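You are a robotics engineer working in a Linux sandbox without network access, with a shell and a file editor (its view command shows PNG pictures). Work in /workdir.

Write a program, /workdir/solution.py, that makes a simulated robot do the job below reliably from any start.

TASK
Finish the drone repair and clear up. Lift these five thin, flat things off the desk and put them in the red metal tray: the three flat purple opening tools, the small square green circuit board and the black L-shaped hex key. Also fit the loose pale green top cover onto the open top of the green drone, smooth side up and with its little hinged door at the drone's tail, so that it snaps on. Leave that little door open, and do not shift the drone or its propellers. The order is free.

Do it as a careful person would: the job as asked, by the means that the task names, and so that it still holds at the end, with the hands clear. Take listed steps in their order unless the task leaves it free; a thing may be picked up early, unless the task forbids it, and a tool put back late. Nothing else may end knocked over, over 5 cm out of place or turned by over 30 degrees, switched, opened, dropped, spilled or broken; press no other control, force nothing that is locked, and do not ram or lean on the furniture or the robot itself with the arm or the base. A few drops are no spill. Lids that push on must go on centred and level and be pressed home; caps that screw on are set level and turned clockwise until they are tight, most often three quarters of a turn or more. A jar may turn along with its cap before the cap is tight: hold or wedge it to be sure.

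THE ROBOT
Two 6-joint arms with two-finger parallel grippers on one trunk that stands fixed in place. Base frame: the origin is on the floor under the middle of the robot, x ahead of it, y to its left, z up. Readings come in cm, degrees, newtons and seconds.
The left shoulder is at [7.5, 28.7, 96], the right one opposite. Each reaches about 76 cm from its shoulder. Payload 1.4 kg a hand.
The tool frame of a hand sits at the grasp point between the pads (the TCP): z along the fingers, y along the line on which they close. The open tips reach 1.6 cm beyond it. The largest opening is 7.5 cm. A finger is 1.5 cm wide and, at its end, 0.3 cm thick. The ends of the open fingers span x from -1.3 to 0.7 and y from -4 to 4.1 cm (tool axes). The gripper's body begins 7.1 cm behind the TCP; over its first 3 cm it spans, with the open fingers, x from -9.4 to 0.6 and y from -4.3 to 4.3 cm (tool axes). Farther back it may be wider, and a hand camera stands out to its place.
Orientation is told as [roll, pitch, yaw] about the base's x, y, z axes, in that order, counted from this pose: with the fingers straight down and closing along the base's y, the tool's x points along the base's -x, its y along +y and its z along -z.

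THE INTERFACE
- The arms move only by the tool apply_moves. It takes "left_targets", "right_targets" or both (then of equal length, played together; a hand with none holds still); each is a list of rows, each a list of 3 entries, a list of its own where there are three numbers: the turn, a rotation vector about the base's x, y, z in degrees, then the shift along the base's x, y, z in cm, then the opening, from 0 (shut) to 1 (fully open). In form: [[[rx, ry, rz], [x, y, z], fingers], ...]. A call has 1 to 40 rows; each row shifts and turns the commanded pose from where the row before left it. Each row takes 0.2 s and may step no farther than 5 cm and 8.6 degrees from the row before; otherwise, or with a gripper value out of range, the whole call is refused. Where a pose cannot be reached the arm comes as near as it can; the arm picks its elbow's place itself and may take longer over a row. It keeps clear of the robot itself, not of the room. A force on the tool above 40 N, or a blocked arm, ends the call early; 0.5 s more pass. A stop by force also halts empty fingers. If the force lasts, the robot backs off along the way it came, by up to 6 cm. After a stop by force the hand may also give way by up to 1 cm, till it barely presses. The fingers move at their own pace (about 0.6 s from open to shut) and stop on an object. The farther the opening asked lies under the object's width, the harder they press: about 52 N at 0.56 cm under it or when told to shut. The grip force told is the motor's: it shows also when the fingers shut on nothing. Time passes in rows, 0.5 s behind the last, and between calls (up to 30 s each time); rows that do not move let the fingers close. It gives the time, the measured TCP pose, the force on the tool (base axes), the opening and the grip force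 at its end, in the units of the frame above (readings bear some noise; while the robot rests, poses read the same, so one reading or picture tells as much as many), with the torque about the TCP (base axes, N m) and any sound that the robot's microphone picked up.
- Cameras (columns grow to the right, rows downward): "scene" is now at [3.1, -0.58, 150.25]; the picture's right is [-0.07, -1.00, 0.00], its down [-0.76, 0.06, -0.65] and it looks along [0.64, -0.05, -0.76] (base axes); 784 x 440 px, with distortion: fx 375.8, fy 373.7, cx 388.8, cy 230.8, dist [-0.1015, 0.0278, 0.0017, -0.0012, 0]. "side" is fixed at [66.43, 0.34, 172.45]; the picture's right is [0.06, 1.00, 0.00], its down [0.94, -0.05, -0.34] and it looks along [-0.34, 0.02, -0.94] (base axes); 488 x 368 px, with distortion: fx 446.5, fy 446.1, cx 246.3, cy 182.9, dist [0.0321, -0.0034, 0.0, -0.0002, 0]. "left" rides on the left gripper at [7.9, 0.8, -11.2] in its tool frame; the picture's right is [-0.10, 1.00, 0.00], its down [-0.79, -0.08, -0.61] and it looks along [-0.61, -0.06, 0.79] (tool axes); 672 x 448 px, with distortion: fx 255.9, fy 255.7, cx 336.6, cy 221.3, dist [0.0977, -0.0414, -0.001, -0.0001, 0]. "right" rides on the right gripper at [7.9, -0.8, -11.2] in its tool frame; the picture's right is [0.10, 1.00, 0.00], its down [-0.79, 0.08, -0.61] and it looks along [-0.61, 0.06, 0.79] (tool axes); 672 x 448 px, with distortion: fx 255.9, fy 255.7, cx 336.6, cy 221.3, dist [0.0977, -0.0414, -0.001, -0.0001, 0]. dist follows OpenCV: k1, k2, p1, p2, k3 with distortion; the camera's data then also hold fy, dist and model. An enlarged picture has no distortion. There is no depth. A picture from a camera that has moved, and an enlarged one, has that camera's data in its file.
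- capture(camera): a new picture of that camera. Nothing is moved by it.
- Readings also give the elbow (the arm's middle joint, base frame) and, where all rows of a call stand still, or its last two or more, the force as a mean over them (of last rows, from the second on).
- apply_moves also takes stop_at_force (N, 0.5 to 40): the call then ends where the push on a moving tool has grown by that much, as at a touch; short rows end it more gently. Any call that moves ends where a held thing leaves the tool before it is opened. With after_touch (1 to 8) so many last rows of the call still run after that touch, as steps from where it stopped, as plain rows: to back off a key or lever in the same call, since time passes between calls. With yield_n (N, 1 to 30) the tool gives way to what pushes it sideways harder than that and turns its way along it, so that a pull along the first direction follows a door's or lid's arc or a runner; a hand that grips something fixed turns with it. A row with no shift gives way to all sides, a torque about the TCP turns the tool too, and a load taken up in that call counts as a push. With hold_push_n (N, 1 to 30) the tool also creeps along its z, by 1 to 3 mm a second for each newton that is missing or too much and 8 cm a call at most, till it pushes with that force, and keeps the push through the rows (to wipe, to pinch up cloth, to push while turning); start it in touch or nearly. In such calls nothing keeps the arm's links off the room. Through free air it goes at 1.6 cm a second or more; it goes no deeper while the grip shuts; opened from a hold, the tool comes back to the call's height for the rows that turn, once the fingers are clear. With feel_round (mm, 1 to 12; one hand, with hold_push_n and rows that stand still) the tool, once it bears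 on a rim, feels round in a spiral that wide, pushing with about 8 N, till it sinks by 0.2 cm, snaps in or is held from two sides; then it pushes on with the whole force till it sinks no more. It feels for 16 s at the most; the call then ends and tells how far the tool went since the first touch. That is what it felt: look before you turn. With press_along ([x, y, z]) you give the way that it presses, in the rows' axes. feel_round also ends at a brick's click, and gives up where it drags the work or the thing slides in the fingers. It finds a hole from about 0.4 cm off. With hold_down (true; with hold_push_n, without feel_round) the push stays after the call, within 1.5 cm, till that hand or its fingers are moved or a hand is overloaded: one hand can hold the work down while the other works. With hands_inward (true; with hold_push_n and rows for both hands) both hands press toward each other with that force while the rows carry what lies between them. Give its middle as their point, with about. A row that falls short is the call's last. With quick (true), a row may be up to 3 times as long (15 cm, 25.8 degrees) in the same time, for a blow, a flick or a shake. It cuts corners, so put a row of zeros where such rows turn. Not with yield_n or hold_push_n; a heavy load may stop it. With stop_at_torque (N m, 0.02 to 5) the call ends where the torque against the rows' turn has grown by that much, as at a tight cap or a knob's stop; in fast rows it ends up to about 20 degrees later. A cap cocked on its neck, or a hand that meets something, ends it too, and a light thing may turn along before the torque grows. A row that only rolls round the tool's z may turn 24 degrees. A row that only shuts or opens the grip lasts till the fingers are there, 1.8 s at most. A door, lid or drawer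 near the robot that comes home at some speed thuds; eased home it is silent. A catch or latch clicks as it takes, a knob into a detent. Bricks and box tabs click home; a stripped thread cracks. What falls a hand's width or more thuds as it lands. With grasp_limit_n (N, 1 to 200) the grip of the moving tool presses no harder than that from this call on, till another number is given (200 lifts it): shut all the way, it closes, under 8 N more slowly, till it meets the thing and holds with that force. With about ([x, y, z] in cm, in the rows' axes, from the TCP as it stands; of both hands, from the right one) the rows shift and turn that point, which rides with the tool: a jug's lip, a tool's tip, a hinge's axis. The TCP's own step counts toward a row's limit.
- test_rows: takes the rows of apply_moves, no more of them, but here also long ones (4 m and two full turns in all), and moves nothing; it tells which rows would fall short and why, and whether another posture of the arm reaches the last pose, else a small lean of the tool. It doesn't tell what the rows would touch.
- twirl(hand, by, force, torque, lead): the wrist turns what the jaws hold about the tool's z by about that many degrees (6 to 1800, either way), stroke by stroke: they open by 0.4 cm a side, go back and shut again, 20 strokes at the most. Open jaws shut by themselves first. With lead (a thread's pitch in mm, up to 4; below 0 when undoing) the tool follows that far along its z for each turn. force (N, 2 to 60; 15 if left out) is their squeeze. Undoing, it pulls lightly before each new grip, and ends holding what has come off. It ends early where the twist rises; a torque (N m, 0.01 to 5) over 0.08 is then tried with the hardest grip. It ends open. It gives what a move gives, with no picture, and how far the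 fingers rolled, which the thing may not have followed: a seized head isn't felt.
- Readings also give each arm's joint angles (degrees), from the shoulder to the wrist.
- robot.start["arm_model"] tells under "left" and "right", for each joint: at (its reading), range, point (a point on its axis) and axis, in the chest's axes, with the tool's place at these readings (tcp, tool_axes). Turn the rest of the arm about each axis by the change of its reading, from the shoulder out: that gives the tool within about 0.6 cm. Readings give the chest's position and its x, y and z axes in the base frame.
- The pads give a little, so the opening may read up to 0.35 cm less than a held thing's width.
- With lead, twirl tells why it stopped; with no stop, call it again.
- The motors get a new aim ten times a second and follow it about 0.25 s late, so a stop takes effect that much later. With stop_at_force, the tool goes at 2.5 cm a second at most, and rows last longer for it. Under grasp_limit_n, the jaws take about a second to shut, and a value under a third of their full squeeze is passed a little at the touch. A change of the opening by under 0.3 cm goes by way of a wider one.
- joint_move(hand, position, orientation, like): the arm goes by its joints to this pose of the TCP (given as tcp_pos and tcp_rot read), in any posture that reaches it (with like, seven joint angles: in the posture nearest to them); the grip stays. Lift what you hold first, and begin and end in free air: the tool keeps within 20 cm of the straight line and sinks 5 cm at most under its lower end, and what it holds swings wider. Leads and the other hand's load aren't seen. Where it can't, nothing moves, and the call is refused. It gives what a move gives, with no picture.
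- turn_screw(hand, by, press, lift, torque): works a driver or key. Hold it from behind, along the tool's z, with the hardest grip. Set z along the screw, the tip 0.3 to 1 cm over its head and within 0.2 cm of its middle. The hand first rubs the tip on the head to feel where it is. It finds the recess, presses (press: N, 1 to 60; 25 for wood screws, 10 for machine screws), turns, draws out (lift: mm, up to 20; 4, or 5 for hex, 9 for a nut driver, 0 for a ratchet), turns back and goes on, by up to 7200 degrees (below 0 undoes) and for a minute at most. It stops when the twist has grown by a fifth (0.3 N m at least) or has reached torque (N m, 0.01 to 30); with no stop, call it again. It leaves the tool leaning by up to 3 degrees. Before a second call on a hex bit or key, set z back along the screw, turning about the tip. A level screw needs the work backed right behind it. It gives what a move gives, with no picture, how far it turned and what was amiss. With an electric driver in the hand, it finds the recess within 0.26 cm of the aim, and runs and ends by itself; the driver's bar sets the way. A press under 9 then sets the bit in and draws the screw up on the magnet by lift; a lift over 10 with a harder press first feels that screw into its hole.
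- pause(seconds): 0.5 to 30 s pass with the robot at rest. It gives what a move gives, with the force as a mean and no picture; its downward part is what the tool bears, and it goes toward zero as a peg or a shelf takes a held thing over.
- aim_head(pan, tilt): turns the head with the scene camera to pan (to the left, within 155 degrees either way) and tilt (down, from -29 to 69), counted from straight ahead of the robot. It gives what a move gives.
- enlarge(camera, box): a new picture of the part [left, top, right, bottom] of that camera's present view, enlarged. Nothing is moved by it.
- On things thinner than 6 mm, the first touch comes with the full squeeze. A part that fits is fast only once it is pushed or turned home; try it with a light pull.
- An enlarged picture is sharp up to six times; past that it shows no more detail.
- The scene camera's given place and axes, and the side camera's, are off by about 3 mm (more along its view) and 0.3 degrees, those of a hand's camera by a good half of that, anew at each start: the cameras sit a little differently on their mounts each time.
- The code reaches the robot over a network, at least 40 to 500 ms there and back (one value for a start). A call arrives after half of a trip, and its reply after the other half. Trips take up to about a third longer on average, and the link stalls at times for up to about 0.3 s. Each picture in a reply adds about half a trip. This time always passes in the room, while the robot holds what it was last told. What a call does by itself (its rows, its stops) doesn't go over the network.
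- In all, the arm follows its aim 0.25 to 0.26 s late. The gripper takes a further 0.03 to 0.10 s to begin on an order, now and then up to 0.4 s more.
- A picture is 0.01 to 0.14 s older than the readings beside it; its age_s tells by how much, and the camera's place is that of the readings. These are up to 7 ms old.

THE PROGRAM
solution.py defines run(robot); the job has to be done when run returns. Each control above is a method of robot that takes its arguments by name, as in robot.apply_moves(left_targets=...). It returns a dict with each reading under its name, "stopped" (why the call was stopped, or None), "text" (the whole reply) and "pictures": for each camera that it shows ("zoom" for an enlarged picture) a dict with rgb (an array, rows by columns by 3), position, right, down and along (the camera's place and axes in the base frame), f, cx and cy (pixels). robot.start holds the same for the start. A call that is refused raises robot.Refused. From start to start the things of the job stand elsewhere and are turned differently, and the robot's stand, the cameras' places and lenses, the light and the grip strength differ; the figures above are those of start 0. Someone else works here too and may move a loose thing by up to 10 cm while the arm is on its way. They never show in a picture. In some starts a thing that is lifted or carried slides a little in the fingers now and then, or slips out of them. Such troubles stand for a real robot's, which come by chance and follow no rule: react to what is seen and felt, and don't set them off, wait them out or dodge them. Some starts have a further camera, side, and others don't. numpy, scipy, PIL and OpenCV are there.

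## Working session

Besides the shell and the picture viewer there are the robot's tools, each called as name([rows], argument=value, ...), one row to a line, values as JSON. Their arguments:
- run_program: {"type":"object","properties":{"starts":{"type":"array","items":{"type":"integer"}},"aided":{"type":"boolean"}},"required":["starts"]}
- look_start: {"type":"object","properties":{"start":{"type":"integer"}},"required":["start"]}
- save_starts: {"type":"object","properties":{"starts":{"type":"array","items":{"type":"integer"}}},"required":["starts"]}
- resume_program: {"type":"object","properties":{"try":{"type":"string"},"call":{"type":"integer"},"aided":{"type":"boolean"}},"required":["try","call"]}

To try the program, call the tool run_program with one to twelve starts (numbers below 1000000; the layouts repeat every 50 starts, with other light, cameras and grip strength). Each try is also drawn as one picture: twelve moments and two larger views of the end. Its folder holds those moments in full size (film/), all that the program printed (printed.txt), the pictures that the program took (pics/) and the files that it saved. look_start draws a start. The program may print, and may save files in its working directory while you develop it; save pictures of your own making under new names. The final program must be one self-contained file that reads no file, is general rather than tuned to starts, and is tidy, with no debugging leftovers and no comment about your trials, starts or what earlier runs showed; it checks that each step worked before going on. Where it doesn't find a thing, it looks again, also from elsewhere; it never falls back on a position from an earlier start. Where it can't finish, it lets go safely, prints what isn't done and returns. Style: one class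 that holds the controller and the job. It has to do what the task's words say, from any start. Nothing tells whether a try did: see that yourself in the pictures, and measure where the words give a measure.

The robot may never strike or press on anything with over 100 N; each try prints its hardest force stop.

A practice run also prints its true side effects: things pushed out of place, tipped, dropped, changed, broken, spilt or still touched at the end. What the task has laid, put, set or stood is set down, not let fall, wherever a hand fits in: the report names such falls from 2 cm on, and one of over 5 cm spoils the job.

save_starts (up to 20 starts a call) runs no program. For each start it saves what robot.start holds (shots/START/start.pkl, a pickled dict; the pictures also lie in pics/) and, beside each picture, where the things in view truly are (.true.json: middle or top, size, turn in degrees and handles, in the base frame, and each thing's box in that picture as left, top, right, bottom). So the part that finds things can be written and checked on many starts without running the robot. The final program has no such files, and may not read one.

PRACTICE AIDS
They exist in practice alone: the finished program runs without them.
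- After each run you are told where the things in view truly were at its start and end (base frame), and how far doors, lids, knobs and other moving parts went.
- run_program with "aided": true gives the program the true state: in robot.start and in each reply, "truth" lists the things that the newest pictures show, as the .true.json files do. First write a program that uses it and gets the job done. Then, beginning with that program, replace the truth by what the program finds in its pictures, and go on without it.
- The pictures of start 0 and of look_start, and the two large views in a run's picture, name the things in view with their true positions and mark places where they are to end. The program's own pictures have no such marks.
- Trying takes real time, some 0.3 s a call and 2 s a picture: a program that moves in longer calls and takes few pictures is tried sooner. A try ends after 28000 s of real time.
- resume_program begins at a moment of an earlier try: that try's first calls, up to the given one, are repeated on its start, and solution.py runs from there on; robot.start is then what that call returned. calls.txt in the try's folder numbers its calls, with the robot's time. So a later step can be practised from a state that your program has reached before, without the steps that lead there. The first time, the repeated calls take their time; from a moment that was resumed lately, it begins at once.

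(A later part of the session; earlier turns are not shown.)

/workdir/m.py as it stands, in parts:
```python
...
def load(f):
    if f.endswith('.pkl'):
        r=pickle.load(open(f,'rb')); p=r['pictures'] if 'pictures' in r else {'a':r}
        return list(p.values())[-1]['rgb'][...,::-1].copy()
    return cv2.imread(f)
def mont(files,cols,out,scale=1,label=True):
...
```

```bash
cd /workdir && cat vis.py base2.py mk.sh geo.py fitm.py x4.py; ls runs runs/006_start0
```

```text
import numpy as np, cv2, pickle, glob, time
from scipy.spatial.transform import Rotation as Rot
from scipy.optimize import least_squares
from base import R0,rpy2R,R2rpy
DESK=75.0
class View:
    def __init__(s,p):
        s.rgb=p['rgb']; s.t=np.array(p['position'],float)
        s.R=Rot.from_matrix(np.array([p['right'],p['down'],p['along']]).T).as_matrix()
        s.K=np.array([[p['f'],0,p['cx']],[0,p.get('fy',p['f']),p['cy']],[0,0,1.]])
        s.d=np.array(p.get('dist',np.zeros(5)),float)
    def project(s,X):
        c=(np.asarray(X,float)-s.t)@s.R
        z=np.maximum(c[...,2],1e-3); x=c[...,0]/z; y=c[...,1]/z; d=s.d
        r2=np.minimum(x*x+y*y,2.6); k=1+d[0]*r2+d[1]*r2*r2
        x,y=x*k+2*d[2]*x*y+d[3]*(r2+2*x*x), y*k+d[2]*(r2+2*y*y)+2*d[3]*x*y
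        return np.stack([s.K[0,0]*x+s.K[0,2],s.K[1,1]*y+s.K[1,2]],-1)
    def rays(s,uv):
        n=cv2.undistortPoints(np.asarray(uv,float).reshape(-1,1,2),s.K,s.d).reshape(-1,2)
        return np.c_[n,np.ones(len(n))]@s.R.T
    def hit(s,uv,z):
        r=s.rays(uv); return s.t+r*((z-s.t[2])/r[:,2])[:,None]
    def ortho(s,lo,shape,res,z=DESK,img=None):
        gx,gy=np.meshgrid(lo[0]+res*np.arange(shape[0]),lo[1]+res*np.arange(shape[1]),indexing='ij')
        uv=s.project(np.stack([gx,gy,np.full_like(gx,z)],-1)).astype(np.float32)
        H,W=s.rgb.shape[:2]
        edge=np.minimum(np.minimum(uv[...,0],W-1-uv[...,0]),np.minimum(uv[...,1],H-1-uv[...,1]))
        return cv2.remap(s.rgb if img is None else img,uv[...,0],uv[...,1],cv2.INTER_CUBIC),edge
def ld(f):
    r=pickle.load(open(f,'rb')); v=View(list(r['pictures'].values())[-1]); v.state=r.get('state'); v.truth=r.get('truth'); return v
LO=np.array([24.,-56.]); RES=0.05; SH=(1000,2200)
def mosaic(views,z=DESK):
    acc=np.zeros(SH+(3,),np.float32); w=np.zeros(SH,np.float32)
    for v in views:
        im,e=v.ortho(LO,SH,RES,z); k=np.clip(e,0,40)**2
        acc+=im*k[...,None]; w+=k
    return (acc/np.maximum(w,1e-6)[...,None]).astype(np.uint8)
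def grain(rgb):
    g=np.log(cv2.cvtColor(rgb,cv2.COLOR_RGB2GRAY).astype(np.float32)+8)
    return np.clip(cv2.GaussianBlur(g,(0,0),1.0)-cv2.GaussianBlur(g,(0,0),4),-0.1,0.1)
def match(v,G,search,half=24,step=32):
    c=v.hit([[v.rgb.shape[1]/2,v.rgb.shape[0]/3]],DESK)[0]
    i0=np.clip(((c[:2]-16-LO)/RES).astype(int),0,None); sh=(640,640)
    im,e=v.ortho(LO+i0*RES,sh,RES); g=grain(im); X=[];U=[];S=[]
    for i in range(half,sh[0]-half,step):
        for j in range(half,sh[1]-half,step):
            if e[i-half:i+half,j-half:j+half].min()<2: continue
            a,b=i0[0]+i-half-search,i0[1]+j-half-search
            win=G[max(a,0):a+2*(half+search),max(b,0):b+2*(half+search)]
            if min(win.shape)<2*half+4: continue
            r=cv2.matchTemplate(win,g[i-half:i+half,j-half:j+half],cv2.TM_CCOEFF_NORMED)
            _,m,_,(y,x)=cv2.minMaxLoc(r)
            if m<0.3 or not(0<x<r.shape[0]-1 and 0<y<r.shape[1]-1): continue
            dx=0.5*(r[x-1,y]-r[x+1,y])/(r[x-1,y]-2*m+r[x+1,y]-1e-9); dy=0.5*(r[x,y-1]-r[x,y+1])/(r[x,y-1]-2*m+r[x,y+1]-1e-9)
            X.append(LO+RES*np.array([max(a,0)+x+dx+half-.5,max(b,0)+y+dy+half-.5])); U.append(LO+RES*(i0+[i-.5,j-.5])); S.append(m)
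    X=np.c_[X,np.full(len(X),DESK)]; U=np.c_[U,np.full(len(U),DESK)]
    return X,v.project(U),np.array(S)
def locate(v,G,verbose=False,plan=((60,0.15),(8,0.06),(4,0.04))):
    for search,tol in plan:
        X,uv,S=match(v,G,search)
        n=cv2.undistortPoints(uv.reshape(-1,1,2),v.K,v.d).reshape(-1,2)
        H,inl=cv2.findHomography(n,X[:,:2],cv2.RANSAC,tol,maxIters=5000); inl=inl.ravel()>0
        R,t=v.R.copy(),v.t.copy()
        def res(p):
            v.R=Rot.from_rotvec(p[:3]).as_matrix()@R; v.t=t+p[3:]
            return (v.hit(uv[inl],DESK)-X[inl])[:,:2].ravel()
        sol=least_squares(res,np.zeros(6),loss='soft_l1',f_scale=0.02); r=res(sol.x)
        if verbose: print('  n',len(X),'inl',inl.sum(),'S %.2f'%np.median(S[inl]),'rms %.3f'%r.std(),np.degrees(sol.x[:3]).round(2),sol.x[3:].round(2))
    v.X=X[inl]; v.uv=uv[inl]
    return inl.sum(),r.std()
class B2(B):
    def __init__(s,robot):
        B.__init__(s,robot); s.arm={h:Arm(robot.start,h) for h in('left','right')}
        s.dR={h:np.eye(3) for h in s.arm}; s.dp={h:np.zeros(3) for h in s.arm}; s.truth={}
    def note(s,r):
        for t in r.get('truth',[]):
            if 'centre' in t or t['name'] not in s.truth: s.truth[t['name']]=t
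    def save(s,name,res):
        s.note(res); B.save(s,name,res)
    def survey(s):
        s.note(s.r.start)
        s.go('left',[22,45,100],[0,0,0]); s.go('right',[22,-45,100],[0,0,0])
        s.st=s.r.aim_head(pan=0,tilt=58)
        p=s.scene=s.cap('scene','scene')
        vs=[View(s.zoomat('scene',p,[x,y,75],4.5,f'map_{x}_{y}')) for x in (37,57) for y in (-36,-12,12,36)]
        s.M=mosaic(vs); s.G=grain(s.M); np.save('M.npy',s.M)
    def true(s,h):
        p,R=s.pose(h); return p+s.dp[h],s.dR[h]@R
    def look(s,h,name):
        pic=s.cap(h,name); v=View(pic); R,t=v.R.copy(),v.t.copy(); p,_=s.pose(h)
        v.R=s.dR[h]@R; v.t=p+s.dp[h]+s.dR[h]@(t-p)
        try:
            n,rms=locate(v,s.G,plan=((60,0.15),(6,0.05)))
        except Exception as e: n,rms=0,9
        if n>15:
            s.dR[h]=v.R@R.T; s.dp[h]=s.dR[h]@(p-t)+v.t-p
        p,Rt=s.true(h)
        print('  look',name,n,'%.3f'%rms,'true',p.round(2),R2rpy(Rt).round(1))
        pickle.dump((v.R,v.t,n,p,Rt),open(name+'.pose','wb'))
        s.last=pic
        return v
    def zoomtrue(s,h,v,X,k,name):
        u,w=v.project(np.array(X,float)); W,H=672,448; a=W/k; b=H/k
        u=np.clip(u,a/2,W-a/2); w=np.clip(w,b/2,H-b/2)
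        z=View(s.zoom(h,[u-a/2,w-b/2,u+a/2,w+b/2],name)); z.R,z.t=v.R,v.t
        pickle.dump((v.R,v.t),open(name+'.pose','wb')); return z
    def gotrue(s,h,pos,rpy=None,**kw):
        R=s.true(h)[1] if rpy is None else rpy2R(rpy) if np.ndim(rpy)==1 else rpy
        return s.go(h,np.array(pos,float)-s.dp[h],s.dR[h].T@R,**kw)
    def ok(s,h,pos,R):
        q,e=s.arm[h].ik(np.array(pos)-s.dp[h],s.dR[h].T@R); return e[0]<0.1
(cat base.py; cat kin.py; grep -v '^from base' vis.py; cat base2.py; cat $1) > solution.py
from vis import *
import os
def ldp(f):
    v=ld(f); pf=f[:-4]+'.pose'
    if os.path.exists(pf): v.R,v.t=pickle.load(open(pf,'rb'))[:2]
    v.name=os.path.basename(f)[:-4]
    return v
def framed(v,c,yaw):
    import copy
    w=copy.copy(v); Rz=Rot.from_euler('z',yaw,degrees=True).as_matrix()
    w.R=Rz.T@v.R; w.t=Rz.T@(v.t-[c[0],c[1],75]); return w
def gridded(im,lo,res,step=1):
    im=np.ascontiguousarray(im.transpose(1,0,2)[::-1,:,::-1]); H,W=im.shape[:2]
    for x in np.arange(np.ceil(lo[0]),lo[0]+W*res,step):
        u=int(round((x-lo[0])/res)); cv2.putText(im,'%d'%x,(u+2,H-4),0,0.4,(0,255,255),1)
        for y in np.arange(np.ceil(lo[1]),lo[1]+H*res,step):
            w=int(round(H-1-(y-lo[1])/res)); cv2.drawMarker(im,(u,w),(0,255,255),cv2.MARKER_CROSS,5)
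    for y in np.arange(np.ceil(lo[1]),lo[1]+H*res,step):
        cv2.putText(im,'%d'%y,(2,int(H-1-(y-lo[1])/res)-2),0,0.4,(0,255,255),1)
    return im
from geo import *
from scipy.ndimage import gaussian_filter1d
def greenf(v):
    f=v.rgb.astype(np.float32); return f[...,1]-0.82*f[...,0]
def along(poly,step=0.25,counts=None):
    P=[];T=[];cn=[]
    for i,(a,b) in enumerate(zip(poly[:-1],poly[1:])):
        n=counts[i] if counts else max(1,int(np.linalg.norm(b-a)/step)); cn.append(n)
        for s in (np.arange(n)+.5)/n: P.append(a+s*(b-a)); T.append((b-a)/np.linalg.norm(b-a))
    return np.array(P),np.array(T),cn
def measure(v,F,P,T,reach,ridge):
    uv=v.project(P); t=v.project(P+0.05*T)-uv; t/=np.linalg.norm(t,axis=1,keepdims=True); n=np.c_[-t[:,1],t[:,0]]
    px=v.K[0,0]/((P-v.t)@v.R[:,2])
    s=np.arange(-reach-.1,reach+.1001,0.01)
    prof=0
    for o in(-.06,0,.06):
        g=(uv[:,None]+(n[:,None]*s[None,:,None]+o*t[:,None])*px[:,None,None]).astype(np.float32)
        prof=prof+cv2.remap(F,g[...,0],g[...,1],cv2.INTER_LINEAR,borderValue=np.nan)/3
    r=-gaussian_filter1d(prof,4,axis=1,order=2,mode='nearest')*40 if ridge else -gaussian_filter1d(prof,3,axis=1,order=1,mode='nearest')*7.5
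    r=np.nan_to_num(r)[:,10:-10]; k=r.argmax(1); st=r.max(1); st[(k==0)|(k==r.shape[1]-1)|np.isnan(prof).any(1)]=0
    return uv+n*(s[10:-10][k]*px)[:,None],n/px[:,None],st
def fitverts(vs,polys,ridge,thr,vis=None,feat=greenf):
    polys=[np.array(p,float) for p in polys]; cn=[along(p)[2] for p in polys]; Fs=[feat(v) for v in vs]
    x0=np.vstack(polys).ravel(); cut=np.cumsum([len(p) for p in polys])[:-1]
    def pts(x):
        o=[along(p,counts=c) for p,c in zip(np.split(x.reshape(-1,3),cut),cn)]
        return np.vstack([a[0] for a in o]),np.vstack([a[1] for a in o])
    x=x0.copy()
    for reach in(0.3,0.15,0.1,0.08):
        P,T=pts(x); ms=[]
        for v,F in zip(vs,Fs):
            q,n,st=measure(v,F,P,T,reach,ridge); w=(st>thr)*1.0
            if vis is not None: w*=vis(v,P,T)
            ms.append((q,n,w))
        def res(x):
            P,_=pts(x); return np.concatenate([(((v.project(P)-q)*n).sum(1)*w) for v,(q,n,w) in zip(vs,ms)]+[0.08*(x-x0)])
        sol=least_squares(res,x,loss='cauchy',f_scale=0.025); x=sol.x
        r=res(x); print(reach,int(sum(m[2].sum() for m in ms)),np.median(np.abs(r[r!=0])).round(4))
    return np.split(x.reshape(-1,3),cut)
def draw(v,polys,T=np.eye(4),k=1):
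    im=cv2.resize(np.ascontiguousarray(v.rgb[...,::-1]),None,fx=k,fy=k,interpolation=cv2.INTER_CUBIC)
    for p in polys:
        P=along(np.array(p,float))[0]
        for u in v.project(P@T[:3,:3].T+T[:3,3]):
            if np.abs(u).max()<5000: cv2.circle(im,(int((u[0]+.5)*k*16-8),int((u[1]+.5)*k*16-8)),16,(0,0,255),-1,cv2.LINE_AA,4)
    return im
def run(robot):
    b=B2(robot); b.show=lambda h:None
    b.note(robot.start)
    b.go('left',[20,47,100],[0,0,0]); b.go('right',[20,-47,100],[0,0,0])
    b.st=robot.aim_head(pan=0,tilt=58)
    p=b.scene=b.cap('scene','scene')
    for i,(x0,x1) in enumerate(((25,48),(46,72))):
        for j,y in enumerate((-41,-14,14,41)):
            uv=project(p,np.array([[x,y+d,75.] for x in(x0,x1) for d in(-15,15)]))
            b.zoom('scene',[*np.maximum(uv.min(0),0),*np.minimum(uv.max(0),[784,440])],f'map_{i}_{j}')
    D=np.array(b.truth['camera drone']['centre'])
    b.zoomat('scene',p,D+[0,0,1],6,'hdrone')
    C=np.array(b.truth['drone top cover']['centre']) if 'drone top cover' in b.truth else D+[0,20,0]
    b.zoomat('scene',p,C,6,'hcover')
    t=b.truth['red battery tray']
    b.zoomat('scene',p,t.get('centre',t.get('top')),6,'htray')
    pickle.dump(b.truth,open('truth.pkl','wb'))
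runs:
003_start0
004_start0
005_start16
006_start0
006_start1
006_start10
006_start11
006_start2
006_start3
006_start4
006_start5
006_start6
006_start7
006_start8
006_start9

runs/006_start0:
M.npy
calls.txt
film
film.png
hcover.pkl
hdrone.pkl
htray.pkl
map_0_0.pkl
map_0_1.pkl
map_0_2.pkl
map_0_3.pkl
map_1_0.pkl
map_1_1.pkl
map_1_2.pkl
map_1_3.pkl
pics
printed.txt
scene.pkl
solution.py
truth.pkl
```

```bash
cd /workdir && cat m.py lst.py; python3 - <<'E'
import pickle
t=pickle.load(open('runs/006_start8/truth.pkl','rb'))
for k,v in t.items(): print(k,{a:b for a,b in v.items() if a not in('name','box')})
E
```

```text
import sys, cv2, numpy as np, pickle
def load(f):
    if f.endswith('.pkl'):
        r=pickle.load(open(f,'rb')); p=r['pictures'] if 'pictures' in r else {'a':r}
        return list(p.values())[-1]['rgb'][...,::-1].copy()
    return cv2.imread(f)
def mont(files,cols,out,scale=1,label=True):
    ims=[load(f) if isinstance(f,str) else f for f in files]
    if scale!=1: ims=[cv2.resize(i,None,fx=scale,fy=scale,interpolation=cv2.INTER_AREA if scale<1 else cv2.INTER_CUBIC) for i in ims]
    H=max(i.shape[0] for i in ims); W=max(i.shape[1] for i in ims)
    rows=(len(ims)+cols-1)//cols
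    M=np.zeros((rows*H,cols*W,3),np.uint8)
    for k,i in enumerate(ims):
        if i.ndim==2: i=cv2.cvtColor(i,cv2.COLOR_GRAY2BGR)
        i=i.copy()
        if label and isinstance(files[k],str): cv2.putText(i,'/'.join(files[k].split('/')[-2:]).replace('pics/','')[:-4],(3,14),0,0.45,(0,255,255),1)
        M[k//cols*H:k//cols*H+i.shape[0],k%cols*W:k%cols*W+i.shape[1]]=i
    cv2.imwrite(out,M)
if __name__=='__main__':
    mont(sys.argv[3:],int(sys.argv[1]),'/workdir/tmp/m.png',float(sys.argv[2]))
import pickle, json, glob, sys
for s in map(int, sys.argv[1:]):
    st=pickle.load(open(f'shots/{s}/start.pkl','rb'))
    d={}
    for f in glob.glob(f'shots/{s}/pics/*.true.json'):
        for t in json.load(open(f))['things']:
            if 'centre' in t: d[t['name']]=t
    print('== start',s,list(st['pictures']),st['left_tcp_pos'],st['right_tcp_pos'],st['head pan, tilt'], st['chest position'])
    for n,t in sorted(d.items()):
        if 'moves' in t and 'door' not in n: continue
        print('   ',n,t['centre'],t.get('size'),t.get('yaw'),t.get('tilt'),t.get('foot_top_z'), t.get('handles',''), t.get('now',''))
hex key {'centre': [38.6, -29.5, 75.2], 'size': [9.5, 3.6, 0.5], 'yaw': -158.0, 'tilt': 0, 'foot_top_z': [75.0, 75.5], 'handles': [[38.9, -27.7, 75.2]]}
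red battery tray {'top': [49.1, -8.5, 75.2], 'size': [9.4, 11.8], 'yaw': -95.0}
wide opening wedge {'centre': [54.5, -24.1, 75.2], 'size': [1.8, 8.6, 0.4], 'yaw': 155.0, 'tilt': 0, 'foot_top_z': [75.0, 75.4]}
pry tool {'centre': [39.9, -9.2, 75.2], 'size': [1.6, 8.8, 0.5], 'yaw': -2.0, 'tilt': 0, 'foot_top_z': [75.0, 75.5]}
steel case opener {'centre': [43.8, -36.1, 75.2], 'size': [2.3, 7.2, 0.4], 'yaw': 61.0, 'tilt': 0, 'foot_top_z': [75.0, 75.3]}
spare motor board {'centre': [43.1, -44.9, 75.1], 'size': [4.4, 4.8, 0.3], 'yaw': 11.0, 'tilt': 0, 'foot_top_z': [75.0, 75.3]}
camera drone {'centre': [44.7, 9.9, 77.0], 'size': [7.1, 14.0, 4.0], 'yaw': 162.0, 'tilt': 0, 'foot_top_z': [75.0, 79.0]}
front right second propeller blade {'centre': [32.0, 8.5, 80.1], 'moves': 'turns', 'axis': [0.0, 0.0, 1.0], 'pivot': [34.5, 7.7, 80.2], 'now': -0.0, 'shut_open': [0.0, 360.0]}
front right first propeller blade {'centre': [35.0, 5.6, 80.1], 'moves': 'turns', 'axis': [0.0, 0.0, 1.0], 'pivot': [35.4, 8.1, 80.2], 'now': -0.0, 'shut_open': [0.0, 360.0]}
front right motor {'centre': [35.2, 8.1, 79.5], 'moves': 'turns', 'axis': [0.0, 0.0, 1.0], 'pivot': [35.2, 8.1, 79.8], 'now': 0.0, 'shut_open': [0.0, 360.0]}
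front right drone arm {'centre': [36.6, 8.2, 78.1], 'handles': [[36.6, 8.3, 78.6]], 'moves': 'turns', 'axis': [0.0, 0.0, -1.0], 'pivot': [41.4, 8.6, 78.0], 'now': 0.0, 'shut_open': [0.0, 100.0]}
drone camera {'centre': [43.2, 3.6, 77.1], 'moves': 'turns', 'axis': [-0.96, 0.27, 0.0], 'pivot': [43.2, 3.6, 77.1], 'now': 0.0, 'shut_open': [0.0, -85.0]}
rear right first propeller blade {'centre': [37.5, 17.9, 78.0], 'moves': 'turns', 'axis': [0.0, 0.0, 1.0], 'pivot': [38.5, 20.4, 78.1], 'now': 0.0, 'shut_open': [0.0, 360.0]}
rear right second propeller blade {'centre': [35.2, 21.6, 78.0], 'moves': 'turns', 'axis': [0.0, 0.0, 1.0], 'pivot': [37.6, 20.3, 78.1], 'now': -0.0, 'shut_open': [0.0, 360.0]}
front left second propeller blade {'centre': [49.9, 5.4, 80.2], 'moves': 'turns', 'axis': [0.0, 0.0, 1.0], 'pivot': [51.5, 3.0, 80.3], 'now': 0.0, 'shut_open': [0.0, 360.0]}
rear right motor {'centre': [38.4, 20.4, 77.4], 'moves': 'turns', 'axis': [0.0, 0.0, 1.0], 'pivot': [38.4, 20.4, 77.7], 'now': 0.0, 'shut_open': [0.0, 360.0]}
battery door {'centre': [47.1, 32.3, 76.5], 'moves': 'turns', 'axis': [-1.0, -0.04, -0.03], 'pivot': [45.3, 30.8, 76.2], 'now': 0.0, 'shut_open': [75.0, 0.0]}
rear right drone arm {'centre': [40.0, 18.6, 76.5], 'handles': [[39.3, 19.6, 76.5]], 'moves': 'turns', 'axis': [0.0, 0.0, 1.0], 'pivot': [43.3, 14.9, 76.4], 'now': 0.0, 'shut_open': [0.0, 100.0]}
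drone top cover {'centre': [47.4, 25.4, 75.6], 'size': [7.8, 12.8, 1.4], 'yaw': 180.0, 'tilt': 3, 'foot_top_z': [74.5, 76.7]}
screw of the rear right second propeller blade {'centre': [37.6, 20.3, 78.1], 'size': [0.4, 0.4, 0.3], 'yaw': 158.0, 'tilt': 0, 'foot_top_z': [78.0, 78.3]}
screw of the rear right first propeller blade {'centre': [38.5, 20.4, 78.1], 'size': [0.4, 0.4, 0.3], 'yaw': 158.0, 'tilt': 0, 'foot_top_z': [78.0, 78.3]}
```

View /workdir/start0/pics/000_scene.png

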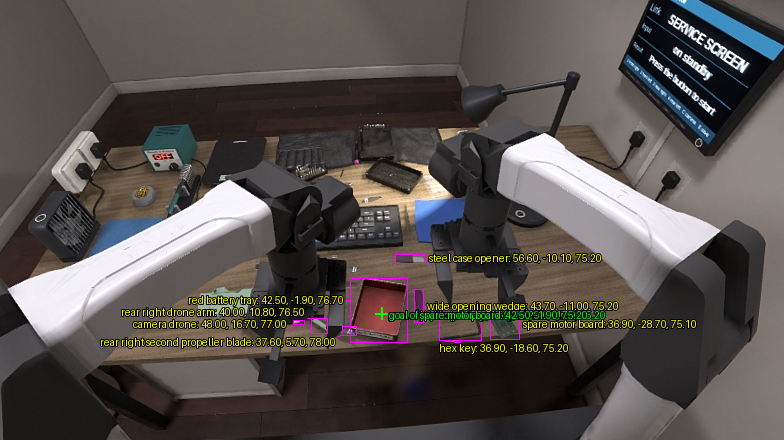

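```bash
cd /workdir && python3 - <<'E'
import numpy as np, cv2
from m import mont
ims=[]
for s in (8,1,6,4):
    M=np.load(f'runs/006_start{s}/M.npy'); ims.append(np.ascontiguousarray(M[::-1,::-1,::-1]))
mont(ims,2,'tmp/m.png',0.45)
E
ls runs/005_start16
```

```text
M.npy
c_-45_0.pkl
c_-45_0.pose
c_-90_-25.pkl
c_-90_-25.pose
c_-90_0.pkl
c_-90_0.pose
c_-90_25.pkl
c_-90_25.pose
c_0_-15.pkl
c_0_-15.pose
c_0_-35.pkl
c_0_-35.pose
c_0_15.pkl
c_0_15.pose
c_45_0.pkl
c_45_0.pose
c_90_-25.pkl
c_90_-25.pose
c_90_0.pkl
c_90_0.pose
c_90_25.pkl
c_90_25.pose
calls.txt
cz_-45_0.pkl
cz_-45_0.pose
cz_-90_-25.pkl
cz_-90_-25.pose
cz_-90_0.pkl
cz_-90_0.pose
cz_-90_25.pkl
cz_-90_25.pose
cz_0_-15.pkl
cz_0_-15.pose
cz_0_-35.pkl
cz_0_-35.pose
cz_0_15.pkl
cz_0_15.pose
cz_45_0.pkl
cz_45_0.pose
cz_90_-25.pkl
cz_90_-25.pose
cz_90_0.pkl
cz_90_0.pose
cz_90_25.pkl
cz_90_25.pose
d_-45_0.pkl
d_-45_0.pose
d_-90_-25.pkl
d_-90_-25.pose
d_-90_0.pkl
d_-90_0.pose
d_0_-15.pkl
d_0_-15.pose
d_0_-35.pkl
d_0_-35.pose
d_45_0.pkl
d_45_0.pose
d_90_0.pkl
d_90_0.pose
d_90_25.pkl
d_90_25.pose
dz_-45_0.pkl
dz_-45_0.pose
dz_-90_-25.pkl
dz_-90_-25.pose
dz_-90_0.pkl
dz_-90_0.pose
dz_0_-15.pkl
dz_0_-15.pose
dz_0_-35.pkl
dz_0_-35.pose
dz_45_0.pkl
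dz_45_0.pose
dz_90_0.pkl
dz_90_0.pose
dz_90_25.pkl
dz_90_25.pose
film
film.png
hc0.pkl
hcover.pkl
hdrone.pkl
l_first.pkl
l_first.pose
map_37_-12.pkl
map_37_-36.pkl
map_37_12.pkl
map_37_36.pkl
map_57_-12.pkl
map_57_-36.pkl
map_57_12.pkl
map_57_36.pkl
pics
printed.txt
scene.pkl
solution.py
truth.pkl
```

View /workdir/tmp/m.png

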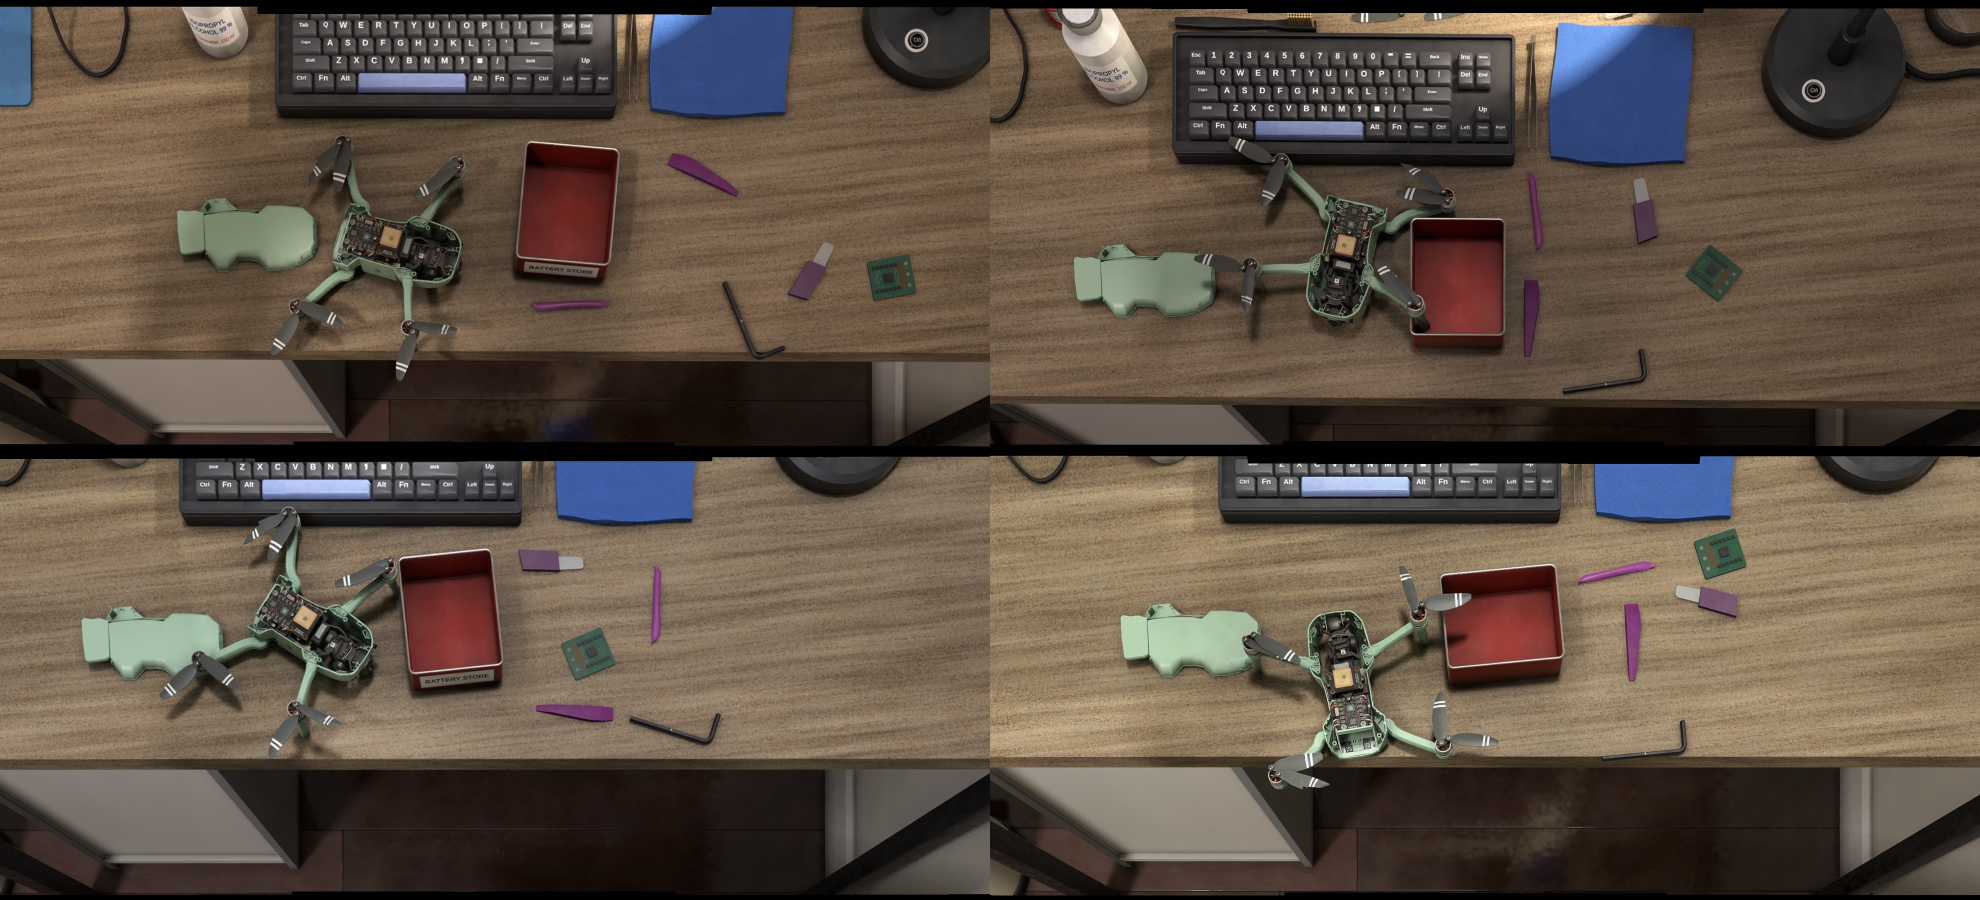

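```bash
cd /workdir && python3 m.py 3 0.9 runs/005_start16/dz_0_-15.pkl runs/005_start16/dz_90_25.pkl runs/005_start16/dz_-90_-25.pkl runs/005_start16/cz_0_-35.pkl runs/005_start16/cz_90_25.pkl runs/005_start16/cz_-90_0.pkl
```

```text
(no output)
```

View /workdir/tmp/m.png

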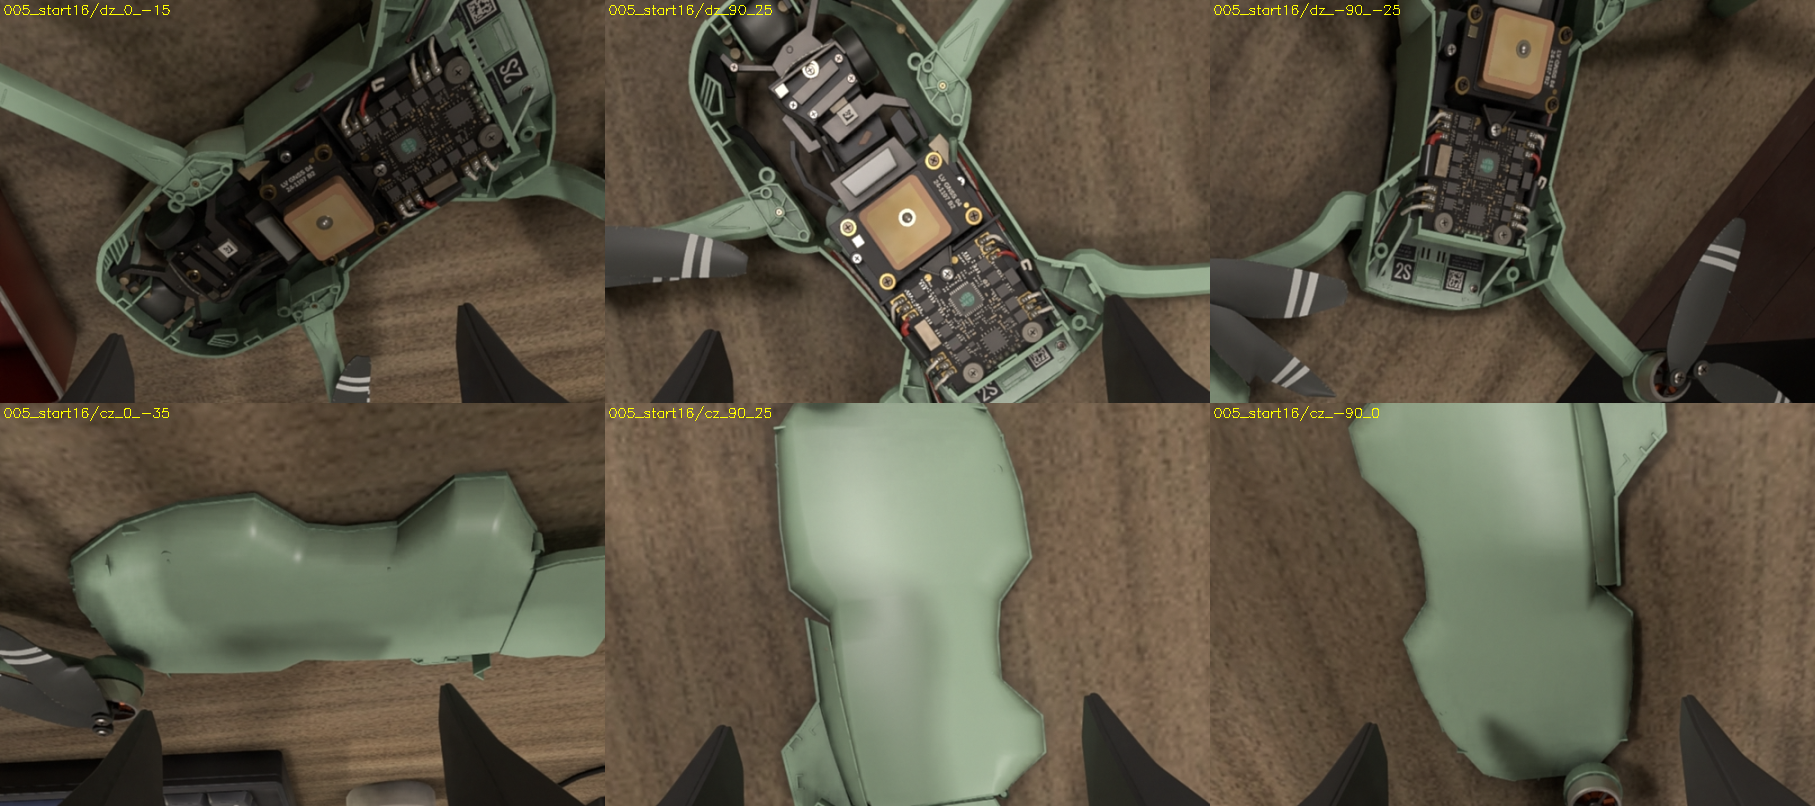

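```bash
cd /workdir && ls runs/006_start8/film; grep -rl goal shots/*/pics/*.json start0/pics/*.json | head -3; python3 -c "
import json;d=json.load(open('shots/8/pics/'+sorted(__import__('os').listdir('shots/8/pics'))[-1]));print(list(d.keys()))"; ls shots/8/pics
```

```text
00_0s.png
01_0s.png
02_5s.png
03_5s.png
04_5s.png
05_7s.png
06_7s.png
07_13s.png
08_13s.png
09_13s.png
10_16s.png
11_16s.png
['time_s', 'things']
000_left.json
000_left.png
000_left.true.json
000_right.json
000_right.png
000_right.true.json
000_scene.json
000_scene.png
000_scene.true.json
000_side.json
000_side.png
000_side.true.json
```

View /workdir/runs/006_start8/film.png

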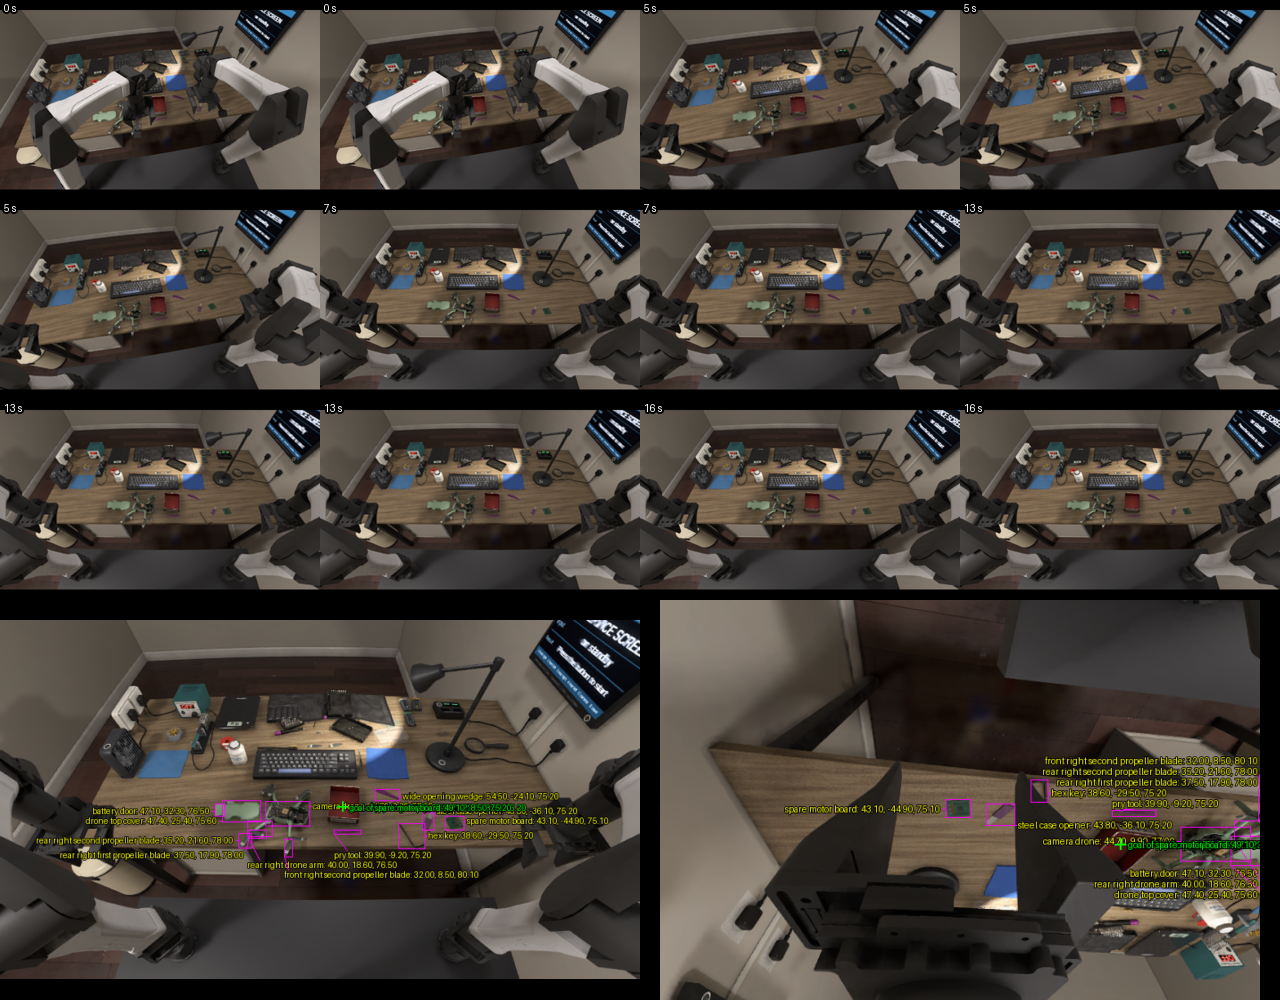

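```bash
cd /workdir && cat > refit.py <<'E'
from fitm import *
import glob
D='runs/005_start16/'
tr=pickle.load(open(D+'truth.pkl','rb'))
print(tr['drone top cover'],tr['camera drone'],tr['battery door'])
print(pickle.load(open('tmp/cov.pkl','rb')))
print(pickle.load(open('tmp/rim.pkl','rb')))
E
python3 refit.py | head -80; history | tail -0; ls tmp
```

```text
{'name': 'drone top cover', 'centre': [42.4, 30.4, 75.6], 'size': [7.8, 12.8, 1.4], 'yaw': -180.0, 'tilt': 3, 'foot_top_z': [74.5, 76.7]} {'name': 'camera drone', 'centre': [40.3, 12.0, 77.0], 'size': [7.1, 14.0, 4.0], 'yaw': -152.0, 'tilt': 0, 'foot_top_z': [75.0, 79.0]} {'name': 'battery door', 'centre': [42.1, 37.4, 76.5], 'moves': 'turns', 'axis': [-1.0, -0.04, -0.03], 'pivot': [40.3, 35.8, 76.2], 'now': 0.0, 'shut_open': [75.0, 0.0]}
[array([[-5.71541345, -2.3348405 ,  0.48442376],
       [-4.72955728, -3.66864538,  0.09696809],
       [-3.6134832 , -3.64842143,  0.09917004],
       [-2.44887741, -2.50261814,  0.27456164],
       [-1.23700508, -2.46818188,  0.20533819],
       [-0.24580426, -2.622664  ,  0.2031207 ],
       [ 0.88100735, -3.61230384,  0.13969882],
       [ 2.67564051, -3.4589934 ,  0.0632236 ],
       [ 4.3065767 , -2.98968986,  0.12493096],
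       [ 5.86649476, -2.06173405,  0.24718722],
       [ 6.29029188, -0.86458076,  0.32550596],
       [ 6.21028974,  0.82945217,  0.39957623],
       [ 6.01445931,  2.4157091 , -0.2818444 ],
       [ 4.85554609,  3.24197374,  0.40285595],
       [ 2.47511456,  3.49145581,  0.36685358],
       [ 0.67690117,  3.44439694,  0.41742089],
       [-0.26955714,  2.45009025,  0.37290235]]), array([[-0.11979114,  3.08883925,  0.448228  ],
       [-2.53913071,  3.05840523,  0.48253482],
       [-3.89614931,  4.29596199,  0.49337382],
       [-5.39819946,  4.13462348,  0.46392467]]), array([[-6.09081932,  2.08648304,  1.48115718],
       [-6.67482367,  2.23903858,  1.53227845],
       [-8.48868607,  2.13734022,  1.66753193],
       [-8.72576989,  1.97146575,  1.62461669],
       [-8.43005822, -1.97559464,  1.53877869],
       [-8.28164148, -2.4815395 ,  1.44754326],
       [-6.49545021, -2.22079854,  1.37622534],
       [-6.06707527, -2.1131899 ,  1.35961458]])]
[array([[-5.89463098, -3.20189942,  2.70078113],
       [-4.36248658, -3.22897957,  2.80107629],
       [-3.39054183, -2.16815506,  3.11466517],
       [-1.48867698, -2.1245648 ,  3.12383234],
       [ 0.49829945, -2.05911739,  3.12117351]]), array([[ 3.00947847, -2.76421058,  3.36047274],
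       [ 4.2406455 , -2.57173158,  3.50504027],
       [ 5.46380433, -2.38501993,  3.51390114],
       [ 6.13590235, -1.98767026,  3.50381478],
       [ 6.76916909, -1.29701206,  3.551398  ],
       [ 6.85054838, -0.63297612,  3.54400007],
       [ 6.86380788,  1.50779796,  3.54723629],
       [ 6.59600875,  2.4381364 ,  3.5750718 ],
       [ 5.93916651,  3.1223832 ,  3.5731634 ],
       [ 5.36029842,  3.41557389,  3.56889046],
       [ 4.06444726,  3.57778201,  3.47799165],
       [ 2.8147456 ,  3.69922864,  3.33373992]]), array([[ 0.29916649,  2.88533772,  3.11490768],
       [-1.4534006 ,  2.53063721,  3.11346746],
       [-3.45467753,  2.42438734,  3.11187444],
       [-4.55593792,  3.44136269,  2.82611614],
       [-5.89191755,  3.30926563,  2.73881343]]), array([[-5.52706136,  2.00011814,  3.29110229],
       [-5.44720284, -1.70128487,  3.30575833]])]
cov.pkl
drone_mvs.npz
m.png
m2.png
rim.pkl
side.png
```

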